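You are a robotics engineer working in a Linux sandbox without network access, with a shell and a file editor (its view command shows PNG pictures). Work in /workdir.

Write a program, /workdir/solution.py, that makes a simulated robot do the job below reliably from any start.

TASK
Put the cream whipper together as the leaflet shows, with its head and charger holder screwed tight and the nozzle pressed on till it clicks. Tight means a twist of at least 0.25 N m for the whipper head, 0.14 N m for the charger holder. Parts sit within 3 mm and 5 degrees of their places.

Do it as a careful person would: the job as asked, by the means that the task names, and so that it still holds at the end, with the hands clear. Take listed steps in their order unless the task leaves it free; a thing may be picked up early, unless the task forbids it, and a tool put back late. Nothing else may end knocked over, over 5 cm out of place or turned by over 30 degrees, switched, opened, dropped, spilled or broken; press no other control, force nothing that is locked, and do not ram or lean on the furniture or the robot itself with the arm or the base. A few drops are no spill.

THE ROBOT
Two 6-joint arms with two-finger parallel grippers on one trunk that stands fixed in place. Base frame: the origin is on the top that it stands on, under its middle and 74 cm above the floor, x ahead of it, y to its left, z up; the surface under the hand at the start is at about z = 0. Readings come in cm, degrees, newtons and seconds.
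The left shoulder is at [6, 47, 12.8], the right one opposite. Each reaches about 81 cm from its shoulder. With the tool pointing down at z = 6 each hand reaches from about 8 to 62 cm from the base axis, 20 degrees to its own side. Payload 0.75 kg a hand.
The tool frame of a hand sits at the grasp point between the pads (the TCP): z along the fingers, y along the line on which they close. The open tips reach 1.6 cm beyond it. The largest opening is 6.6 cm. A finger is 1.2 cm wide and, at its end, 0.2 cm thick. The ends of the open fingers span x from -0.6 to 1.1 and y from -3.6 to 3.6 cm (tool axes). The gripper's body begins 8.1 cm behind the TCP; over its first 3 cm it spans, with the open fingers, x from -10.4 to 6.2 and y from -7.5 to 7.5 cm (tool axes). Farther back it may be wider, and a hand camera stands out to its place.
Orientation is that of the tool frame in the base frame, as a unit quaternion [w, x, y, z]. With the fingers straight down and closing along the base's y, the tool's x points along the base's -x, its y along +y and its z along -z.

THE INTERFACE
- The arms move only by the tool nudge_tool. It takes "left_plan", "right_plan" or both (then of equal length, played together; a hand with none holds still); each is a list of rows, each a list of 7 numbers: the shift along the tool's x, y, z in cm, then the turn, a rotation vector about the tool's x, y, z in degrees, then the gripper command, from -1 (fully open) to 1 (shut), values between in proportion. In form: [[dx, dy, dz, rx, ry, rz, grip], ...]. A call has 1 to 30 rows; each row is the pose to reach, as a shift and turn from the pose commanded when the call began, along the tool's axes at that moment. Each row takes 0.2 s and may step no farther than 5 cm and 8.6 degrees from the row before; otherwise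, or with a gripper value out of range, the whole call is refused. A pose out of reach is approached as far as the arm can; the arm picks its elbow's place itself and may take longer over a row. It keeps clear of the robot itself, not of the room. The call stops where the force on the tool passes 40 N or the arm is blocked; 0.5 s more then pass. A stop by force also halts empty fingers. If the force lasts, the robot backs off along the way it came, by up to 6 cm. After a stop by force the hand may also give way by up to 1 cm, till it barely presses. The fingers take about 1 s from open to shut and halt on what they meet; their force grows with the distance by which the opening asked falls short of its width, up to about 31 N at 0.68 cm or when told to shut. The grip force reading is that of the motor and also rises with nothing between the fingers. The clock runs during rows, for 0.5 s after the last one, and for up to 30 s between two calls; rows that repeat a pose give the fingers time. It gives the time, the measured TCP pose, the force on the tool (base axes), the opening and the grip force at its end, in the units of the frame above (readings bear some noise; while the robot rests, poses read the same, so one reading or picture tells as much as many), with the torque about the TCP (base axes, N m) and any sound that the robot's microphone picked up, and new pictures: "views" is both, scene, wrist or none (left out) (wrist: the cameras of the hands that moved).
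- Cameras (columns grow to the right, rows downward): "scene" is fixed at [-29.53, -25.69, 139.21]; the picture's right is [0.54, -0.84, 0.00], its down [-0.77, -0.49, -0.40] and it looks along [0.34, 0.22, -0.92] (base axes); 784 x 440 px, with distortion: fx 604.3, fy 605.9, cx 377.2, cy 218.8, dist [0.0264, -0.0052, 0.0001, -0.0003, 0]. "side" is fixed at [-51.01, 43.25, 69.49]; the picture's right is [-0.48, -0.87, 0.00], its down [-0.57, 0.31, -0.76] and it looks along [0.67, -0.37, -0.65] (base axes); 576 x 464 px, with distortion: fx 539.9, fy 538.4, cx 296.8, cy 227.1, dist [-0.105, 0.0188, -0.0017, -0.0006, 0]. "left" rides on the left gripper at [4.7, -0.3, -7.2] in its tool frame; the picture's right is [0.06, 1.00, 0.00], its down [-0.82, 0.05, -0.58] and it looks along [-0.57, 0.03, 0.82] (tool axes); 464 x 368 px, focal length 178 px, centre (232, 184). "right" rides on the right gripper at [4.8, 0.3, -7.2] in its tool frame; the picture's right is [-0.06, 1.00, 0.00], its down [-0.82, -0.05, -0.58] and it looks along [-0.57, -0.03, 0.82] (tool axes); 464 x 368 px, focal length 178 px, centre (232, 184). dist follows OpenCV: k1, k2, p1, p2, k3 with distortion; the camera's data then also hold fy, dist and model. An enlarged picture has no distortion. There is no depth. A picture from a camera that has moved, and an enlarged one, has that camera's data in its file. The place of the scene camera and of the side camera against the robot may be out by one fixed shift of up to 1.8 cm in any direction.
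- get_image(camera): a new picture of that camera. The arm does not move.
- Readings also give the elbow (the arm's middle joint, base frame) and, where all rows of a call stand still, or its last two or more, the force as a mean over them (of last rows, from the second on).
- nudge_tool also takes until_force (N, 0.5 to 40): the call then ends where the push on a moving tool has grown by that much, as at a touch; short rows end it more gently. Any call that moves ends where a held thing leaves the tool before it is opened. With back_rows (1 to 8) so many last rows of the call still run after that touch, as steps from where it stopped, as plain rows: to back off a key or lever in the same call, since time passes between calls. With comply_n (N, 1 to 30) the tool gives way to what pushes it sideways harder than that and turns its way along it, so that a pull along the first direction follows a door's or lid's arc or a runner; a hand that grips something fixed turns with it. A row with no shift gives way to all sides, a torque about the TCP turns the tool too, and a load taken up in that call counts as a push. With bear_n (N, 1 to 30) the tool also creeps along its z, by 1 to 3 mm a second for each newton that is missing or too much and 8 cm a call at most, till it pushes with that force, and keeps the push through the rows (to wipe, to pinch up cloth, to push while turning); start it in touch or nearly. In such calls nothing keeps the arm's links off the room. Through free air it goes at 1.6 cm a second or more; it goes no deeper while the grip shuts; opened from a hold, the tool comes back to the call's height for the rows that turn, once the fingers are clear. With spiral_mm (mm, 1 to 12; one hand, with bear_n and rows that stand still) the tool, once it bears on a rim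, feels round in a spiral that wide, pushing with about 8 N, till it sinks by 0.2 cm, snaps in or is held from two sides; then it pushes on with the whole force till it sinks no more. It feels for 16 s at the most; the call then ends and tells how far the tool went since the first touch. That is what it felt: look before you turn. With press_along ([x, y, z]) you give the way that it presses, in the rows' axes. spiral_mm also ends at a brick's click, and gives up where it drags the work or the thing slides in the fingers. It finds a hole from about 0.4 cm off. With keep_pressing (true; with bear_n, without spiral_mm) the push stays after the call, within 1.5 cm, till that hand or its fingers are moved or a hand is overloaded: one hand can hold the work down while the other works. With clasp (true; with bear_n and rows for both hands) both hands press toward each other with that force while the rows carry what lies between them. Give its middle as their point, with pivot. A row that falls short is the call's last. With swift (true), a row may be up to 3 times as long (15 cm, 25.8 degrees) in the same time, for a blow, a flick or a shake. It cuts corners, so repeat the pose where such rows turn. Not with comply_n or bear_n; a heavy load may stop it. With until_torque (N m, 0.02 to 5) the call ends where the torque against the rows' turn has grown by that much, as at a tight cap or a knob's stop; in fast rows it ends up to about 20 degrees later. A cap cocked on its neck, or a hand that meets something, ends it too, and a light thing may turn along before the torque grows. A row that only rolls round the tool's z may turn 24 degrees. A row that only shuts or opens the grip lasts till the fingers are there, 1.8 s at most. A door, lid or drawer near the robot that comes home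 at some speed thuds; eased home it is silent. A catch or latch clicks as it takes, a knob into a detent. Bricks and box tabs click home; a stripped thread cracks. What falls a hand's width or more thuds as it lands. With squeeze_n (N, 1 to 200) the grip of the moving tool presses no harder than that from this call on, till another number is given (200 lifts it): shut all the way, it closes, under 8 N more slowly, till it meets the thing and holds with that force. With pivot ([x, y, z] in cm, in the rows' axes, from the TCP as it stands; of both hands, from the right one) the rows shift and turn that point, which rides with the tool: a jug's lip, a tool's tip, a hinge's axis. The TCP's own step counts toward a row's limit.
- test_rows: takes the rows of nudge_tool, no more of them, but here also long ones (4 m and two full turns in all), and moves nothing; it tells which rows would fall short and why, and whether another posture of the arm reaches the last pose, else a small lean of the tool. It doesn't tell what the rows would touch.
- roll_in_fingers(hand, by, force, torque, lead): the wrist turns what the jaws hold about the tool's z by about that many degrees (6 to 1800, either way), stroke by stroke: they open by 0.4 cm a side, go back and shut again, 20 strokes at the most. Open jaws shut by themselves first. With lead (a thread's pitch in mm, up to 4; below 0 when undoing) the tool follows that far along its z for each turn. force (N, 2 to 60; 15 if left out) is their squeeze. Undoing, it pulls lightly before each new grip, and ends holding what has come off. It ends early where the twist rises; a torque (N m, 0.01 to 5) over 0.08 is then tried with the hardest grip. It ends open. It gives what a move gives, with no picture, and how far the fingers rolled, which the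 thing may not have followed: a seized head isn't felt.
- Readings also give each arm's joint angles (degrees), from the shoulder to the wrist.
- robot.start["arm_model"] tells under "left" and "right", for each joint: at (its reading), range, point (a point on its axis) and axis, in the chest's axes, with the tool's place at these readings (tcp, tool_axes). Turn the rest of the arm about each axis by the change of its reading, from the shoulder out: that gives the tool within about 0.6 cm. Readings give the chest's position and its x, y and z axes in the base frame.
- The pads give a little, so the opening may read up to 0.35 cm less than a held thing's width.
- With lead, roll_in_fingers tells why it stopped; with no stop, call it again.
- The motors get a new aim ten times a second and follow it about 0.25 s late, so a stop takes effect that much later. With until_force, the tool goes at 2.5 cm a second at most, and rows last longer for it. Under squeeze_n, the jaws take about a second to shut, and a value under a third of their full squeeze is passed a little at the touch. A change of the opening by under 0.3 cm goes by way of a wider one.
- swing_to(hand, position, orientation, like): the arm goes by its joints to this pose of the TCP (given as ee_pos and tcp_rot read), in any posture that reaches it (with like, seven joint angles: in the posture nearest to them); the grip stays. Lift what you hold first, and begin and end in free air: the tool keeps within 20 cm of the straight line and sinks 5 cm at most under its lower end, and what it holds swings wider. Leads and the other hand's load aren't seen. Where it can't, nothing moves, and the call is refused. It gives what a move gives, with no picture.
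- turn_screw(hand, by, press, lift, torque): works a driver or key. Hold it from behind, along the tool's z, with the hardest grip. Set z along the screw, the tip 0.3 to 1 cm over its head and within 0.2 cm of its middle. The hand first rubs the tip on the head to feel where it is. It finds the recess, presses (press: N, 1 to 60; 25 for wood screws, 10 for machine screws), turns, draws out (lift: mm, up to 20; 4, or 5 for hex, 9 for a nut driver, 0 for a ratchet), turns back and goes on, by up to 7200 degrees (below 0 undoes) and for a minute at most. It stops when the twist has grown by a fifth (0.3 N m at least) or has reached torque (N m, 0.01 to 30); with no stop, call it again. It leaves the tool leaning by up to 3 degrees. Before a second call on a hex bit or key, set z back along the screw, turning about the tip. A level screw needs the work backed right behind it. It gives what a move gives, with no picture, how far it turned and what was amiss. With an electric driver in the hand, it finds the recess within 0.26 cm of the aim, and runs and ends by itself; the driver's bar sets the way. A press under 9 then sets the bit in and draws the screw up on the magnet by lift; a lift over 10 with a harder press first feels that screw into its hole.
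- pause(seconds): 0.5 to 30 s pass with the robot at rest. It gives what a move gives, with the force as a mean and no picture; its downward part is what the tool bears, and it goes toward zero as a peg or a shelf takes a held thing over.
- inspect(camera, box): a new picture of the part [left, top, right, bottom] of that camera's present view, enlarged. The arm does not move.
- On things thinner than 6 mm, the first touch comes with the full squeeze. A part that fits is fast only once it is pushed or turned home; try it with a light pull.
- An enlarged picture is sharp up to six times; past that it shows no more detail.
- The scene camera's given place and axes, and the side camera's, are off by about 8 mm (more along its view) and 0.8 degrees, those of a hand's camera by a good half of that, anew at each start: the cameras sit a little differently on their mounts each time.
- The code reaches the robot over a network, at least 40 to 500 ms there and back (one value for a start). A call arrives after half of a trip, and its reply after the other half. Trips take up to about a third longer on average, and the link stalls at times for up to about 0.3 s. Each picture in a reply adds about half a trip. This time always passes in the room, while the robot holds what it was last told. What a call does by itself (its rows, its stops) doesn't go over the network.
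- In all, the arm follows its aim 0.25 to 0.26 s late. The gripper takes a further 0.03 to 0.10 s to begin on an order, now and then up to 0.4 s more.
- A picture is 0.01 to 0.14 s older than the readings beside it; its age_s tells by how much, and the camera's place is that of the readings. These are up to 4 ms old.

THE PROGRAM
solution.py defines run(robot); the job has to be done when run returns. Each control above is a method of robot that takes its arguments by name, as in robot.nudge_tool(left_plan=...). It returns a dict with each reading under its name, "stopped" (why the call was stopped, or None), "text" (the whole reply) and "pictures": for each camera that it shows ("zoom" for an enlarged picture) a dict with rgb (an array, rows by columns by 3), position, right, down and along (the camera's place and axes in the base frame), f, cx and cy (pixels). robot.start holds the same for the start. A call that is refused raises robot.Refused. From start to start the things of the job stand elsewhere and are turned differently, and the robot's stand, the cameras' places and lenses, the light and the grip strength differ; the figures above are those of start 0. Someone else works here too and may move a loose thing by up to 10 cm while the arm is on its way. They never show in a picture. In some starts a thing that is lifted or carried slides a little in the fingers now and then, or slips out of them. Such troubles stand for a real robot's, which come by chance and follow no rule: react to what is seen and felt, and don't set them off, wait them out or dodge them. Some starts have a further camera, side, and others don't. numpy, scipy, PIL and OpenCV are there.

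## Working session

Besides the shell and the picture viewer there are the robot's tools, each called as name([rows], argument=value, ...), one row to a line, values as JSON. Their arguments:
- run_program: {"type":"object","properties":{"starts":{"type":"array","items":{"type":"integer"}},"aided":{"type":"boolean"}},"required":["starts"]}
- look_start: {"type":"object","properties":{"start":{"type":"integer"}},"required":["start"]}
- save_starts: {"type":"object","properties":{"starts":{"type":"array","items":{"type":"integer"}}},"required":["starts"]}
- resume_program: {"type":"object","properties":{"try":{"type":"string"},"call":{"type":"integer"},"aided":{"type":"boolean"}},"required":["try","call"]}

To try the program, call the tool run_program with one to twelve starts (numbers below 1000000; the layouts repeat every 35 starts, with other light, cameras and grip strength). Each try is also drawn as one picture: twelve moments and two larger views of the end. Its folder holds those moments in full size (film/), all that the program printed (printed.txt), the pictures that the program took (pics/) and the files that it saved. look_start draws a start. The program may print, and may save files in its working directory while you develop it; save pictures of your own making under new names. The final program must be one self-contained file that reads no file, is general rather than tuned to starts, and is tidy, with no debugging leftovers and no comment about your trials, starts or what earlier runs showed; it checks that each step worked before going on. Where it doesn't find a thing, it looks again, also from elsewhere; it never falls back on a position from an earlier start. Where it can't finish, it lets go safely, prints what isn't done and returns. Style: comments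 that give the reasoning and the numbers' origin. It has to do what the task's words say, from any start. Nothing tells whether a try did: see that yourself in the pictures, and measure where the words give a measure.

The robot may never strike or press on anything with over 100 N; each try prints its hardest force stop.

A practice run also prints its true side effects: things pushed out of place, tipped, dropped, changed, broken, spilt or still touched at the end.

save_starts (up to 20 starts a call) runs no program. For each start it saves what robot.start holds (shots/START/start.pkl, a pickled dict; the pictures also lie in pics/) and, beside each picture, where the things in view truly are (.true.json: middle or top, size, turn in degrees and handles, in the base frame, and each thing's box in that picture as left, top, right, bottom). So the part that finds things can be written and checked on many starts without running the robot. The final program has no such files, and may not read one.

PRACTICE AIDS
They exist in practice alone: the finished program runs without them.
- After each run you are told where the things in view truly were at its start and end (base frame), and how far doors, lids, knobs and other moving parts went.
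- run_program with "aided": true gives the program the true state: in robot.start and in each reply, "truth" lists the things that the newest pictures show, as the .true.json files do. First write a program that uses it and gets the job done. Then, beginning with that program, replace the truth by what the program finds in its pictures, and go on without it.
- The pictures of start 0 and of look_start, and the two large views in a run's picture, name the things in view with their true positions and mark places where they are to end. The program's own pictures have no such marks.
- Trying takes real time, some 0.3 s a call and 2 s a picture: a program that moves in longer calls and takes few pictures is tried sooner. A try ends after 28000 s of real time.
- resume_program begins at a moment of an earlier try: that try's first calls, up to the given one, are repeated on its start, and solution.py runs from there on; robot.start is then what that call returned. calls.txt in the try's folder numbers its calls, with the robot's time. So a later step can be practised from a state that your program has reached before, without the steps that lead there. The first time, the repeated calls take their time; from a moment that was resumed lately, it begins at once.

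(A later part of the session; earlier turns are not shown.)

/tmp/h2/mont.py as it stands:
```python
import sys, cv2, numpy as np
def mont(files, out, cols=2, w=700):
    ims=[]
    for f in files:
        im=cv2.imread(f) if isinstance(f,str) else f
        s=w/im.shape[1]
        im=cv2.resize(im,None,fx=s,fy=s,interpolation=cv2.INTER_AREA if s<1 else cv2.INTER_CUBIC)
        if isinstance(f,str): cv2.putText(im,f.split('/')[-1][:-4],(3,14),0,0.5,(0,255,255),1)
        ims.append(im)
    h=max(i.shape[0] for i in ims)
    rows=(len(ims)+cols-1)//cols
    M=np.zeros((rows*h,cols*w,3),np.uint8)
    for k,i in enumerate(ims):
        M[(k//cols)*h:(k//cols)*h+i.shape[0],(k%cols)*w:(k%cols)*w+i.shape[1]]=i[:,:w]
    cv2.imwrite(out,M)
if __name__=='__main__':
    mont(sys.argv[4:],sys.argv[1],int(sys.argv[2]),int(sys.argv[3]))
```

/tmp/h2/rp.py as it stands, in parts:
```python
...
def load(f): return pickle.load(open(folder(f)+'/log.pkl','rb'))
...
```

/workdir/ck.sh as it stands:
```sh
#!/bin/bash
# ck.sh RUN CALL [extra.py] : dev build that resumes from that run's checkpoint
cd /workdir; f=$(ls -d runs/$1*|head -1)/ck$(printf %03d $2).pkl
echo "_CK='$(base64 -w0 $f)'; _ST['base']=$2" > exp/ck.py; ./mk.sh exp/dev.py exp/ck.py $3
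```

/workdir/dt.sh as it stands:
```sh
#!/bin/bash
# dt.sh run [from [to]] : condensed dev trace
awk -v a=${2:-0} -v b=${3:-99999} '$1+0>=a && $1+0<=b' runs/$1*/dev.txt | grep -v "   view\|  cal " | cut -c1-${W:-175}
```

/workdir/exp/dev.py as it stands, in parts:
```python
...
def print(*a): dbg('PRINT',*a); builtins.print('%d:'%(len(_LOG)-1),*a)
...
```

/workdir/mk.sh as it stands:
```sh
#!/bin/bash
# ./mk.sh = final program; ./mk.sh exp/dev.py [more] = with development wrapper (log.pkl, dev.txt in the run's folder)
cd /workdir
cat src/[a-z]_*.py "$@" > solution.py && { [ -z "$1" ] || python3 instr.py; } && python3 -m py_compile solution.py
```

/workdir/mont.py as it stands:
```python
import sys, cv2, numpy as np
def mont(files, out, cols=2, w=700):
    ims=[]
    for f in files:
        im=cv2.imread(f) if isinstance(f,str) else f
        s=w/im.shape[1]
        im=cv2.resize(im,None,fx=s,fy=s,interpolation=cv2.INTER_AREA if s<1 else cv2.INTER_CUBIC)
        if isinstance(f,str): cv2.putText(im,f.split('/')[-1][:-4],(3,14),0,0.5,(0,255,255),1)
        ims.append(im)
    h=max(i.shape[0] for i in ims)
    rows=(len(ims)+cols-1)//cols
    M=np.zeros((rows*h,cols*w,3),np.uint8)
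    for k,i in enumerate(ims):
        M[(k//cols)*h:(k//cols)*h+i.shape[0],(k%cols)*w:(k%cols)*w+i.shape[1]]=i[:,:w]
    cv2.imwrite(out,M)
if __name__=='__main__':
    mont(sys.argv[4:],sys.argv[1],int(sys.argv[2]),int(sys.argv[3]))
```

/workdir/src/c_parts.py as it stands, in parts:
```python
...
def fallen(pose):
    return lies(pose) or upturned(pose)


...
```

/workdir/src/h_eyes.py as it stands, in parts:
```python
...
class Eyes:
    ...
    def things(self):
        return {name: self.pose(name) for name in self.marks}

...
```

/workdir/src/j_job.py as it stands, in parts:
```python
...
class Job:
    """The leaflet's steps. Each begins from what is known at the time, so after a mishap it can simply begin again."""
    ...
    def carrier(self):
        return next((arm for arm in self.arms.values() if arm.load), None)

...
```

```bash
cd /workdir; ls runs/035_start52/ck*; ./ck.sh 035_start52 118
```

```text
runs/035_start52/ck000.pkl
runs/035_start52/ck020.pkl
runs/035_start52/ck048.pkl
runs/035_start52/ck090.pkl
runs/035_start52/ck118.pkl
runs/035_start52/ck165.pkl
runs/035_start52/ck211.pkl
runs/035_start52/ck257.pkl
runs/035_start52/ck303.pkl
runs/035_start52/ck349.pkl
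runs/035_start52/ck395.pkl
runs/035_start52/ck441.pkl
runs/035_start52/ck487.pkl
runs/035_start52/ck533.pkl
runs/035_start52/ck579.pkl
runs/035_start52/ck625.pkl
runs/035_start52/ck671.pkl
runs/035_start52/ck717.pkl
```

resume_program(try="035_start52", call=118, aided=true)

```text
start 52: the program ran to its end; ended at 1072 s after 452 calls; force stops 0; side effects: none; picture: runs/038_start52/film.png
truly, at the start (base frame, cm): whipper bottle middle [8.8, 7.6, 6.7], turned 170.0 degrees; whipper gasket middle [17.8, 16.5, 0.6], turned 29.0 degrees; gas charger middle [9.6, 18.7, 3.3], turned 136.0 degrees; whipper head middle [13.3, -7.2, 2.2], turned -132.0 degrees; charger holder middle [15.3, -15.7, 3.6], turned 76.0 degrees; whipper nozzle middle [-3.6, 12.1, 2.2], turned -123.0 degrees; charger block middle [19.0, 30.0, 1.6], turned -84.0 degrees; espresso cup middle [51.0, 41.0, 2.8], turned -90.0 degrees; leaflet middle [35.3, -2.5, 13.3], turned -84.0 degrees
truly, at the end (base frame, cm): whipper bottle middle [12.3, 10.4, 6.7], turned -176.0 degrees; whipper gasket middle [12.3, 10.3, 13.4], turned -89.0 degrees; gas charger middle [13.7, 10.3, 18.1], turned -105.0 degrees; whipper head middle [12.3, 11.0, 14.1], turned 0.0 degrees; charger holder middle [13.7, 10.4, 18.7], turned 64.0 degrees; whipper nozzle middle [10.6, 10.3, 17.1], turned -63.0 degrees; espresso cup middle [51.0, 41.0, 2.8], turned -90.0 degrees; charger block middle [19.0, 30.0, 1.6], turned -84.0 degrees
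9: the head has fallen over
452: the whipper is together
cpu 151 calls 453 time 1072
```

```bash
cd /workdir; ./dt.sh 038_start52 0 130
```

```text
  0  214 ADVANCE ('head', 'on')
  0  214 >> seek head gasket
  9  226 PRINT the head has fallen over
 10  333 ADVANCE ('head', 'on')
 10  333 >> pick head right lean 18 cost 5.2
 15  352   sight head 0.49 [0.88 1.15]y0 TILT90 fit-mark [-0.02  0.14 -0.16] tilt 91.1 true z [-2.2, 7.0]
 18  355   sight head 0.49 [0.87 1.1 ]y-0 TILT90 fit-mark [-0.03 -0.05 -0.02] tilt 90.5 true z [-2.2, 7.0]
 27  364   hand head 0.55/0.56 pinch [ 0.49 -0.    1.39] axis [-0.96  0.   -0.29] w 5.73 err [-0.23 -0.22  0.07] tilt 90.6/90
 29  365   hand head 0.53/0.53 pinch [ 0.46 -0.    1.39] axis [-0.95  0.   -0.31] w 5.73 err [-0.2  -0.22  0.07] tilt 89.8/90
 30  367 >> put right [10. -8.  0.]
 33  378   hand head 0.56/0.55 pinch [0.5  0.   1.43] axis [-0.95  0.   -0.3 ] w 5.68 err [-0.06 -0.06  0.21] tilt 13.5/14
 35  382   TRUE head in right moved [-0.22  0.08  0.05] tilt 13
 37  384   TRUE head at [10.8 -6.6  2.2] moved [11.74 -7.05  0.54] tilt 0
 38  385 ADVANCE ('head', 'on')
 38  385 >> seek head gasket
 42  399 ADVANCE ('head', 'on')
 42  399 >> pick head left lean 0 cost 0.5
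 47  417   sight head 0.74 [-0.19 -0.06]y0 fit-mark [ 0.02 -0.06 -0.27] tilt 0.3 true z [0.0, 4.4]
 54  423   sight head 0.71 [-0.2  -0.12]y0 fit-mark [ 0.   -0.03 -0.08] tilt 0.2 true z [0.0, 4.4]
 59  428   hand head 0.35/0.35 pinch [ 0.39 -0.    1.48] axis [ 0.01 -0.   -1.  ] w 5.69 err [-0.18 -0.15  0.03] tilt 0.4/0
 61  430   hand head 0.37/0.36 pinch [ 0.39 -0.01  1.48] axis [ 0.01 -0.   -1.  ] w 5.69 err [-0.24 -0.15  0.  ] tilt 0.2/1
 62  432 >> mount left head
 64  438   hand head 0.45/0.42 pinch [ 0.4  -0.02  1.49] axis [ 0.01 -0.   -1.  ] w 5.69 err [-0.16 -0.1  -0.08] tilt 0.9/1
 67  440   hand head 0.47/0.45 pinch [ 0.41 -0.02  1.48] axis [ 0.02 -0.   -1.  ] w 5.69 err [-0.15 -0.13 -0.03] tilt 0.2/1
 67  440   sight gasket 0.82 [-0.2  -0.08] fit-mark [ 0.01  0.01 -0.08] tilt 0.5 true z [12.8, 13.9]
 76  450   short -0.02
 79  454 ADVANCE ('head', 'tight')
 79  454 >> screw head
 79  454 >> steady
 89  480   sight bottle 0.74 [-0.12 -0.22] fit-mark [-0.05 -0.01  0.  ] tilt 0.6 true z [0.0, 13.4]
 91  481   sight bottle 0.55 [-0.15 -0.17] fit-mark [-0.02 -0.03  0.  ] tilt 0.3 true z [0.0, 13.4]
101  498   sight head 0.66 [-0.22 -0.02]y1 fit-mark [ 0.06 -0.   -0.13] tilt 0.5 true z [12.8, 17.2]
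105  504 >> stroke left head
112  515   stroke 205 0.05 [0.   0.03 0.02] 5.74 5.74
119  533   sight head 0.71 [-0.25 -0.03]y-0 fit-mark [-0.01  0.05 -0.06] tilt 0.4 true z [12.6, 17.0]
124  540 >> stroke left head
```

View /workdir/runs/038_start52/film.png

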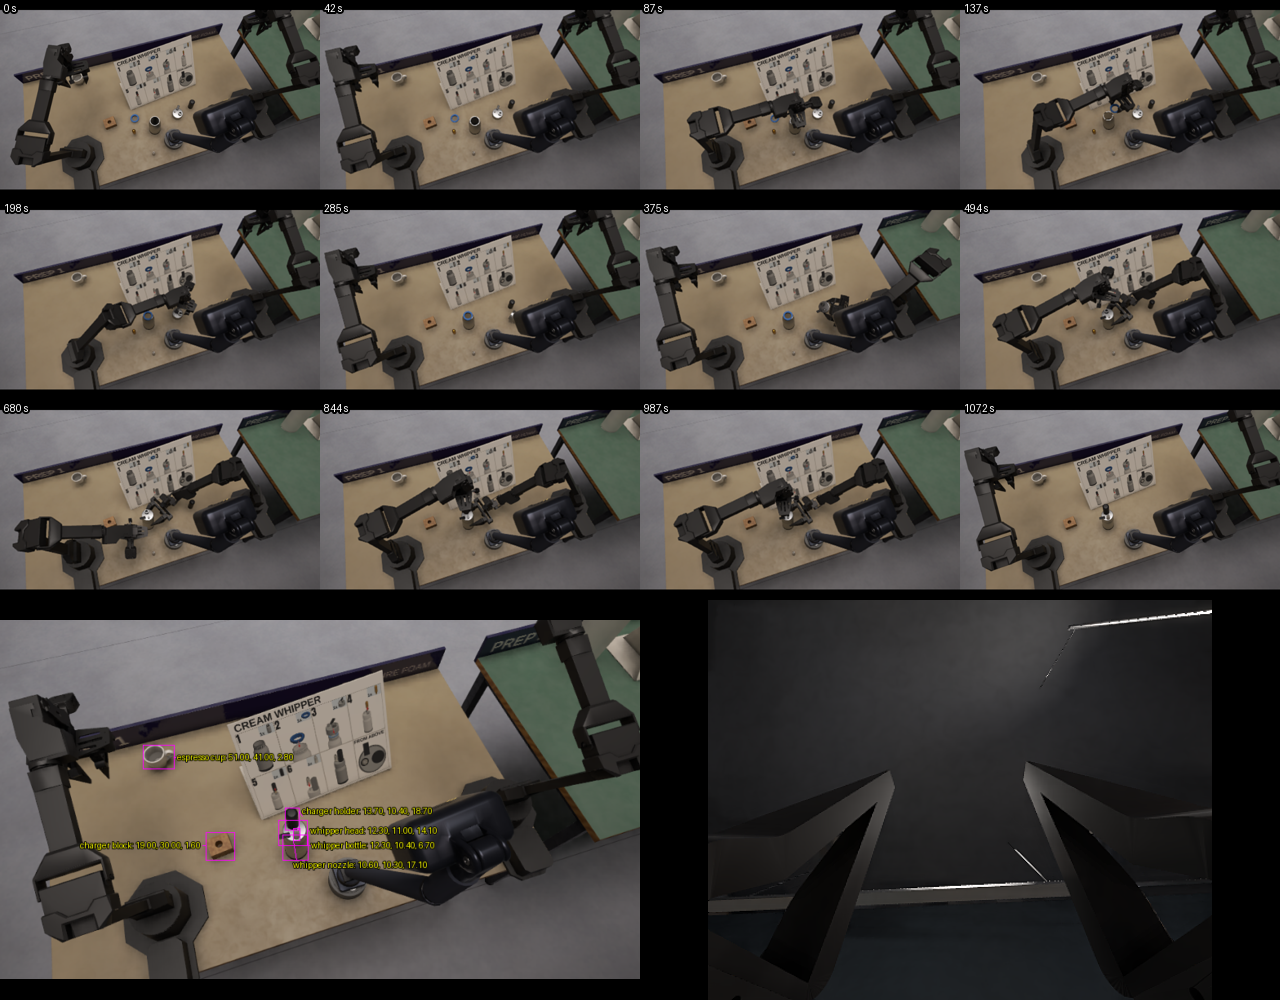

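```bash
cd /workdir; cat exp/inject.py | head -60; ls runs/036_start7[49]/ck* runs/036_start89/ck*; tail -3 runs/036_start7[49]/printed.txt runs/036_start89/printed.txt; grep -n "TRUE" runs/036_start7[49]/dev.txt runs/036_start89/dev.txt | tail -20 | cut -c1-170
cat > exp/stop.py <<'E'
_adv3=Job.advance
def _adv4(self):
    t=self.eyes.things(); _ST['n']=_ST.get('n',0)+1
    if _ST['n']>1 and not self.carrier() and 'head' in t and ('bottle' in t) and not any(fallen(p) for p in t.values()) or len(_LOG)>140: raise SystemExit('enough')
    _adv3(self)
Job.advance=_adv4
E
./ck.sh 036_start79 62 exp/stop.py
```

```text
# fault injection (practice only): open the fingers in mid-carry, once for each of the named parts
_DROP=['charger','holder','nozzle']
_sw=Arm.swing
def _sw2(self,stops):
    if self.load in _DROP and not lies(self.carried) and self.carried.p[2]>8:
        _DROP.remove(self.load); n=self.load
        mid=(self.angles+stops[0])/2 if len(stops)==1 else stops[0]
        _sw(self,[mid]); self.grip=-1; self.load=None; self.send([self.aim]*3)
        raise Mishap('INJECTED drop of '+n)
    _sw(self,stops)
Arm.swing=_sw2
runs/036_start74/ck080.pkl
runs/036_start79/ck062.pkl
runs/036_start89/ck088.pkl
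runs/036_start74/dev.txt:41: 72  180   TRUE bottle in left moved [-1.91 -0.04 -0.7 ] tilt 91
runs/036_start79/dev.txt:15: 22   78   TRUE head at [ 2.6 24.4  2.2] moved [-5.6  3.7  0. ] tilt 0
runs/036_start79/dev.txt:29: 48  121   TRUE bottle in right moved [ 0.13 -0.26  0.05] tilt 10
runs/036_start79/dev.txt:30: 49  123   TRUE bottle in right moved [ 0.62 -0.02  0.39] tilt 34
runs/036_start79/dev.txt:32: 51  124   TRUE bottle in right moved [ 0.29  0.12 -0.  ] tilt 52
runs/036_start79/dev.txt:34: 53  126   TRUE bottle in right moved [0.1  0.25 0.05] tilt 73
runs/036_start79/dev.txt:36: 55  128   TRUE bottle in right moved [-1.28 -0.02 -0.72] tilt 89
runs/036_start89/dev.txt:20: 41   94   TRUE head in left moved [ 0.34  0.   -0.38] tilt 1
runs/036_start89/dev.txt:21: 42  102   TRUE head in left moved [ 0.68 -0.05  0.61] tilt 42
runs/036_start89/dev.txt:22: 43  108   TRUE head in left moved [-0.91 -0.34 -0.13] tilt 21
runs/036_start89/dev.txt:23: 45  112   TRUE head in left moved [-0.03  0.08  0.26] tilt 47
runs/036_start89/dev.txt:25: 47  113   TRUE head in left moved [ 0.2  -0.    0.21] tilt 68
runs/036_start89/dev.txt:27: 49  116   TRUE head in left moved [ 0.54 -0.06  0.18] tilt 127
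runs/036_start89/dev.txt:30: 53  118   TRUE head at [ 6.8 13.9  3.5] moved [ 5.85 14.43  3.07] tilt 90
runs/036_start89/dev.txt:31: 54  120   TRUE head at [ 9.  10.   2.7] moved [ 2.2 -3.9 -0.8] tilt 90
runs/036_start89/dev.txt:43: 73  165   TRUE bottle in right moved [ 0.19 -0.7   0.13] tilt 7
runs/036_start89/dev.txt:44: 74  167   TRUE bottle in right moved [ 1.14 -0.03  0.56] tilt 23
runs/036_start89/dev.txt:47: 78  170   TRUE bottle in right moved [-0.44 -0.04 -0.05] tilt 70
runs/036_start89/dev.txt:49: 80  172   TRUE bottle in right moved [-1.47 -0.08 -0.8 ] tilt 87
runs/036_start89/dev.txt:51: 82  173   TRUE bottle at [ 17.3 -12.9   3.1] moved [ 20.46 -12.44  -2.97] tilt 90
tail: option used in invalid context -- 3
```

resume_program(try="036_start79", call=62, aided=true)

```text
start 79: the program ran to its end; ended at 592 s after 140 calls; force stops 0; side effects: none; picture: runs/039_start79/film.png
truly, at the start (base frame, cm): whipper bottle middle [10.6, -11.9, 6.7], turned -111.0 degrees; whipper gasket middle [19.7, -0.5, 0.6], turned -106.0 degrees; gas charger middle [24.1, 6.1, 3.3], turned 127.0 degrees; whipper head middle [8.2, 20.7, 2.2], turned -77.0 degrees; charger holder middle [20.4, 17.5, 3.6], turned -70.0 degrees; whipper nozzle middle [-1.6, 11.5, 2.2], turned -71.0 degrees; charger block middle [1.0, -20.0, 1.6], turned 96.0 degrees
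truly, at the end (base frame, cm): whipper bottle middle [15.8, 6.8, 3.1], turned -123.0 degrees; whipper gasket middle [19.8, -0.9, 0.6], turned -109.0 degrees; gas charger middle [24.1, 6.1, 3.3], turned 127.0 degrees; whipper head middle [2.6, 24.4, 2.2], turned -73.0 degrees; charger holder middle [20.4, 17.5, 3.6], turned -70.0 degrees; whipper nozzle middle [-1.6, 11.5, 2.2], turned -71.0 degrees
2: the bottle has fallen over
21: the bottle does not show in the fingers as it should
33: the bottle does not show where it should
86: the bottle is nowhere to be seen
138: the bottle is nowhere to be seen
140: Traceback (most recent call last):
  File "solution.py", line 2545, in run
    try: _run(_Spy(robot))
         ~~~~^^^^^^^^^^^^^
  File "solution.py", line 2446, in run
    if not attempt(job.advance):
           ~~~~~~~^^^^^^^^^^^^^
  File "solution.py", line 2433, in attempt
    action(*arguments)
    ~~~~~~^^^^^^^^^^^^
  File "solution.py", line 2555, in _adv4
    if _ST['n']>1 and not self.carrier() and 'head' in t and ('bottle' in t) and not any(fallen(p) for p in t.values()) or len(_LOG)>140: raise SystemExit('enough')
                                                                                                                                          ^^^^^^^^^^^^^^^^^^^^^^^^^^
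SystemExit: enough

cpu 168 calls 141 time 592
```

```bash
cd /workdir; ./dt.sh 039_start79 0 90; cat rp.py | head -30
```

```text
  0  141 ADVANCE ('gasket', 'in')
  0  141 >> seek gasket bottle
  2  141 PRINT the bottle has fallen over
  2  141 ADVANCE ('gasket', 'in')
  2  141 >> choose_site
  2  141 >> pick bottle right lean 45 cost 6.1
 15  181   hand bottle 0.53/0.53 pinch [0.35 0.   1.4 ] axis [ 0.71 -0.   -0.7 ] w 4.71 err [-0.19 -0.16  0.09] tilt 90.3/91
 17  182   hand bottle 0.33/0.33 pinch [0.29 0.   1.41] axis [ 0.7  -0.   -0.72] w 4.7 err [-0.26 -0.07  0.84] tilt 89.2/82
 18  184   TRUE bottle in right moved [ 5.23 -0.1   0.9 ] tilt 29
 18  184 >> put right [14.  8.  0.]
 19  192   TRUE bottle in right moved [-0.3   0.16 -0.11] tilt 50
 20  198   TRUE bottle in right moved [-1.95  0.42  0.17] tilt 39
 21  198 PRINT the bottle does not show in the fingers as it should
 21  198 >> regroup
 23  201 ADVANCE ('gasket', 'in')
 23  201 >> stow right
 23  201 >> put right [14.  8.  0.]
 25  203   hand bottle 0.17/0.16 pinch [0.27 0.   1.44] axis [ 0.71 -0.   -0.71] w 4.67 err [ 3.01 -2.05 -1.4 ] tilt 0.9/41
 31  213   TRUE bottle at [15.6  6.7  3.1] moved [15.63  6.41 -3.82] tilt 90
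 33  215 PRINT the bottle does not show where it should
 33  215 >> regroup
 36  222 ADVANCE ('gasket', 'in')
 36  222 >> seek gasket bottle
 86  409 PRINT the bottle is nowhere to be seen
 86  409 >> regroup
 88  411 ADVANCE ('gasket', 'in')
 88  411 >> seek gasket bottle
  File "solution.py", line 2545, in run
    try: _run(_Spy(robot))
         ~~~~^^^^^^^^^^^^^
  File "solution.py", line 2446, in run
    if not attempt(job.advance):
           ~~~~~~~^^^^^^^^^^^^^
  File "solution.py", line 2433, in attempt
    action(*arguments)
    ~~~~~~^^^^^^^^^^^^
  File "solution.py", line 2555, in _adv4
    if _ST['n']>1 and not self.carrier() and 'head' in t and ('bottle' in t) and not any(fallen(p) for p in t.values()) or len(_LOG)>140: raise SystemExit('enough')
                                                                                                                                          ^^^^^^^^^^^^^^^^^^^^^^^^^^
SystemExit: enough

"""Offline replay: rp.replay(folder, upto, own=False) runs the current sources (or the run's own solution.py) on the logged replies."""
import sys,glob,pickle,cv2,numpy as np,os
from mont import mont
class Stop(BaseException): pass
def unpack(r):
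    r=dict(r); r['pictures']={k:dict(p,rgb=cv2.imdecode(p['rgb'],1)) for k,p in r['pictures'].items()}; return r
def folder(n): return n if os.path.isdir(str(n)) else sorted(glob.glob(f'/workdir/runs/{n}'+('*' if 'start' not in str(n) else '')))[0]
def load(f): return pickle.load(open(folder(f)+'/log.pkl','rb'))
class Robot:
    class Refused(Exception): pass
    def __init__(s,L,upto,hook): s.L=L; s.i=0; s.hook=hook; s.miss=0; s.upto=upto; s.start=unpack(L[0][2])
    def __getattr__(s,n):
        def f(**k):
            if s.i>=min(s.upto,len(s.L)-1): raise Stop
            if n=='swing_to' and s.L[s.i+1][0]!=n: raise s.Refused('refused')
            if s.L[s.i+1][0]!=n:
                s.miss+=1
                if s.miss>25: print('DIVERGED at',s.i,n,s.L[s.i+1][0]); raise Stop
                if n in('nudge_tool','pause'): return unpack(next(s.L[j][2] for j in range(s.i,-1,-1) if 'time' in s.L[j][2]))
                while s.L[s.i+1][0]!=n: s.i+=1
            s.i+=1
            if s.hook: s.hook(s.i)
            return unpack(s.L[s.i][2])
        return f
def source(f=None):
    G={'__name__':'sol'}
    for p in [folder(f)+'/solution.py'] if f else sorted(glob.glob('/workdir/src/[a-z]_*.py'))+['/workdir/exp/dev.py']: exec(compile(open(p).read(),p,'exec'),G)
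    return G
def replay(f,upto=10**9,own=True,hook=None):
    """returns (globals, job, log); stops before call upto+1"""
```

View /workdir/runs/039_start79/film.png

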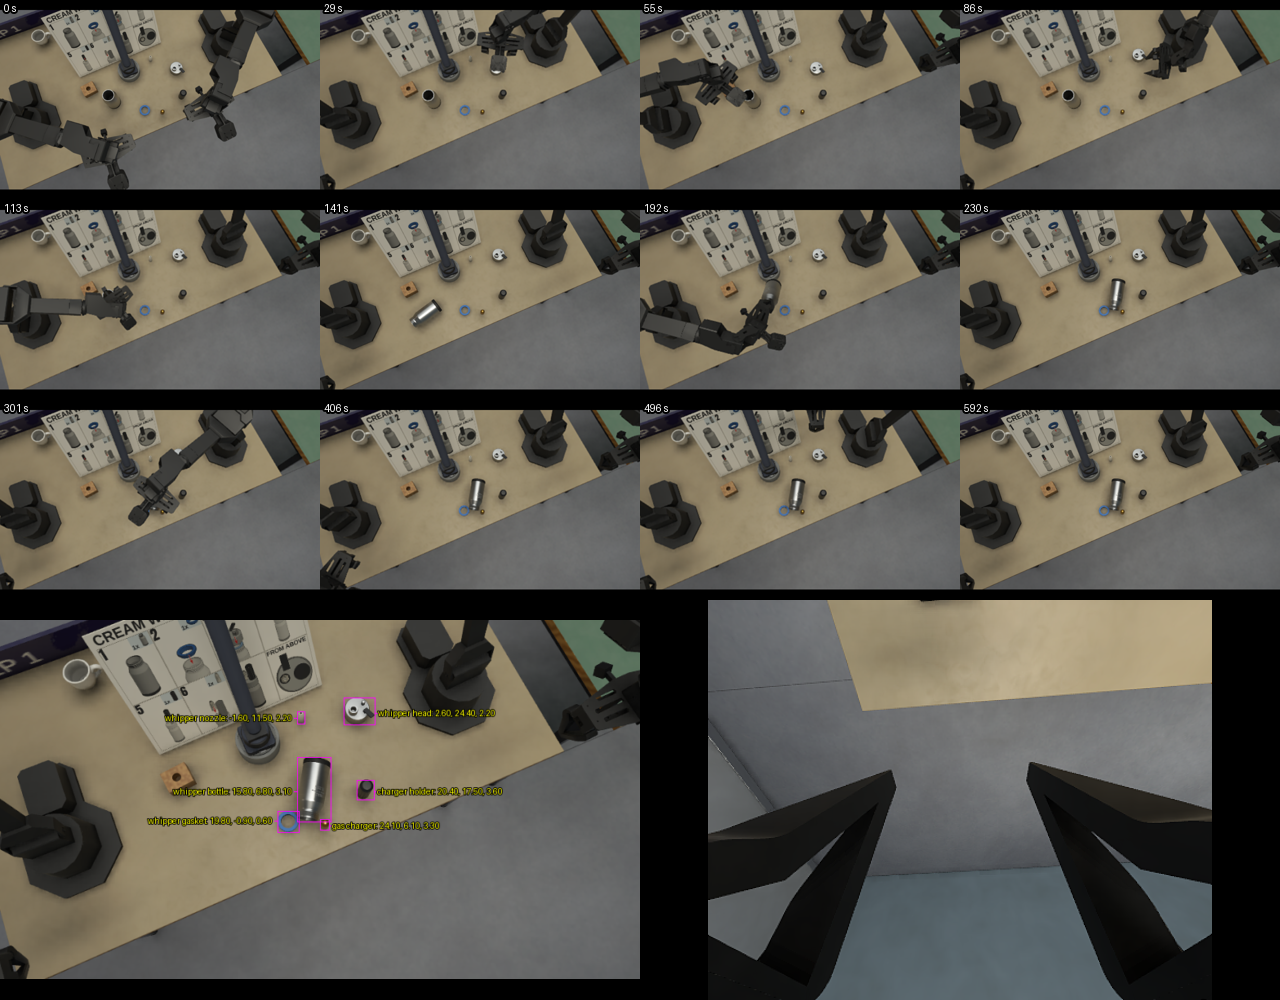

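```bash
cd /workdir; sed -n 30,70p rp.py; cat hv.py lv.py; python3 - <<'E'
import rp
L=rp.load('039_start79')
print([(i,n,k.get('camera')) for i,(n,k,r) in enumerate(L) if r.get('pictures')][:40])
E
```

```text
    """returns (globals, job, log); stops before call upto+1"""
    G=source(f if own else None); L=load(f); G['_ST']['replay']=1
    J=G['Job']; init=J.__init__; box=[]
    def i2(self,*a): box.append(self); init(self,*a)
    J.__init__=i2
    try: G['_run'](G['_Spy'](Robot(L,upto,hook and (lambda i:hook(G,box[0],L,i)))))
    except Stop: pass
    return G,box[0],L
def pic(L,i):
    r=unpack(L[i][2]); return next(iter(r['pictures'].values()))
def draw(G,view,items,S=2,gain=1.3,col=(0,255,0),im=None):
    if im is None: im=np.clip(cv2.resize(view.rgb[...,::-1],None,fx=S,fy=S,interpolation=cv2.INTER_CUBIC)*float(gain),0,255).astype('u1')
    for sh,po in items:
        o=G['Outline'](view,sh,po,[x for x in items if x[1] is not po],spacing=8/S)
        for u in (o.uv+.5)*S-.5: cv2.circle(im,tuple(np.int32(u*16)),12,col,-1,cv2.LINE_AA,4)
    return im
def sheet(f,calls,out='/workdir/v/m.png',cols=4,w=400):
    L=load(f); ims=[]
    for i in calls:
        if i<len(L) and L[i][2]['pictures']:
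            im=np.clip(pic(L,i)['rgb'][...,::-1]*1.2,0,255).astype('u1').copy(); cv2.putText(im,str(i),(3,16),0,.6,(0,255,255),2); ims.append(im)
    mont(ims,out,cols,w)
if __name__=='__main__':
    a=sys.argv[2:]; calls=[]
    for x in a: calls+=list(range(int(x.split('-')[0]),int(x.split('-')[-1])+1))
    sheet(sys.argv[1],calls)
# views with a fallen head or bottle
from rp import *
import io,time
G=source(); N=G['_N']; globals().update({k:v for k,v in G.items() if not k.startswith('__') and k not in('print','run','load','line')})
def job(run,ck=None):
    f=sorted(glob.glob(folder(run)+'/ck*.pkl'))[-1] if ck is None else folder(run)+'/ck%03d.pkl'%ck
    u=G['_Up'](open(f,'rb')); u.robot=None
    return u.load(),int(f[-7:-4])
def views(run,ck=None,upto=10**9):
    J,i0=job(run,ck); L=load(run); E=J.eyes; last=None
    for i,(n,k,r) in enumerate(L[:upto]):
        if 'time' in r: last=r
        if i>i0 and n in('get_image','inspect'):
            for a in J.arms.values(): a.read(last); a.load=None
            yield i,k['camera']+('Z' if n=='inspect' else ''),E,E.view(k['camera'],pic(L,i)),{N[t['name']]:t for t in r['truth'] if t['name'] in N}
def tile(v,c,label,half=6,size=260,items=()):
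    u=v.pixels(c).astype(int)
    if not v.inside(u,5) or (c-v.pose.p)@v.pose.axis<2: return
    k=int(half*v.scale(c)); im=cv2.resize(np.pad(v.rgb[...,::-1],((k,k),(k,k),(0,0)))[u[1]:u[1]+2*k,u[0]:u[0]+2*k],(size,size),interpolation=cv2.INTER_CUBIC)
    im=np.clip(im*1.2,0,255).astype('u1')
    for f in items:
        for p in (f.outline.uv-u+k+.5)*size/(2*k)-.5: cv2.circle(im,tuple(np.int32(p*16)),12,(0,255,0),-1,cv2.LINE_AA,4)
    cv2.putText(im,label,(3,16),0,.5,(0,255,255),2); return im
# views of run 031 with lying parts
from rp import *
import io,time
G=source(); N=G['_N']
def job(run):
    f=sorted(glob.glob(folder(run)+'/ck*.pkl'))[-1]
    u=G['_Up'](open(f,'rb')); u.robot=None
    return u.load()
def views(s):
    run=f'031_start{s}'; J=job(run); L=load(run); E=J.eyes
    z=[i for i,(n,k,r) in enumerate(L) if n=='get_image' and k['camera']=='scene']; i0=z[-2]
    last=None
    for i,(n,k,r) in enumerate(L):
        if 'time' in r: last=r
        if i>=i0 and n in('get_image','inspect'):
            for a in J.arms.values(): a.read(last)
            yield i,k['camera']+('Z' if n=='inspect' else ''),E,E.view(k['camera'],pic(L,i)),{N[t['name']]:t for t in r['truth'] if t['name'] in N}
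[(0, 'start', None), (1, 'get_image', 'scene'), (2, 'inspect', 'scene'), (6, 'get_image', 'right'), (9, 'get_image', 'right'), (15, 'get_image', 'right'), (17, 'get_image', 'right'), (21, 'get_image', 'right'), (25, 'get_image', 'right'), (33, 'get_image', 'right'), (39, 'get_image', 'scene'), (40, 'inspect', 'scene'), (41, 'inspect', 'scene'), (42, 'inspect', 'scene'), (43, 'inspect', 'scene'), (44, 'inspect', 'scene'), (45, 'get_image', 'side'), (46, 'inspect', 'side'), (47, 'inspect', 'side'), (48, 'inspect', 'side'), (49, 'inspect', 'side'), (50, 'inspect', 'side'), (52, 'get_image', 'left'), (54, 'get_image', 'left'), (56, 'get_image', 'left'), (58, 'get_image', 'left'), (60, 'get_image', 'left'), (63, 'get_image', 'left'), (65, 'get_image', 'left'), (70, 'get_image', 'right'), (72, 'get_image', 'right'), (74, 'get_image', 'right'), (76, 'get_image', 'right'), (78, 'get_image', 'right'), (81, 'get_image', 'right'), (84, 'get_image', 'right'), (91, 'get_image', 'scene'), (92, 'inspect', 'scene'), (93, 'inspect', 'scene'), (94, 'inspect', 'scene')]
```

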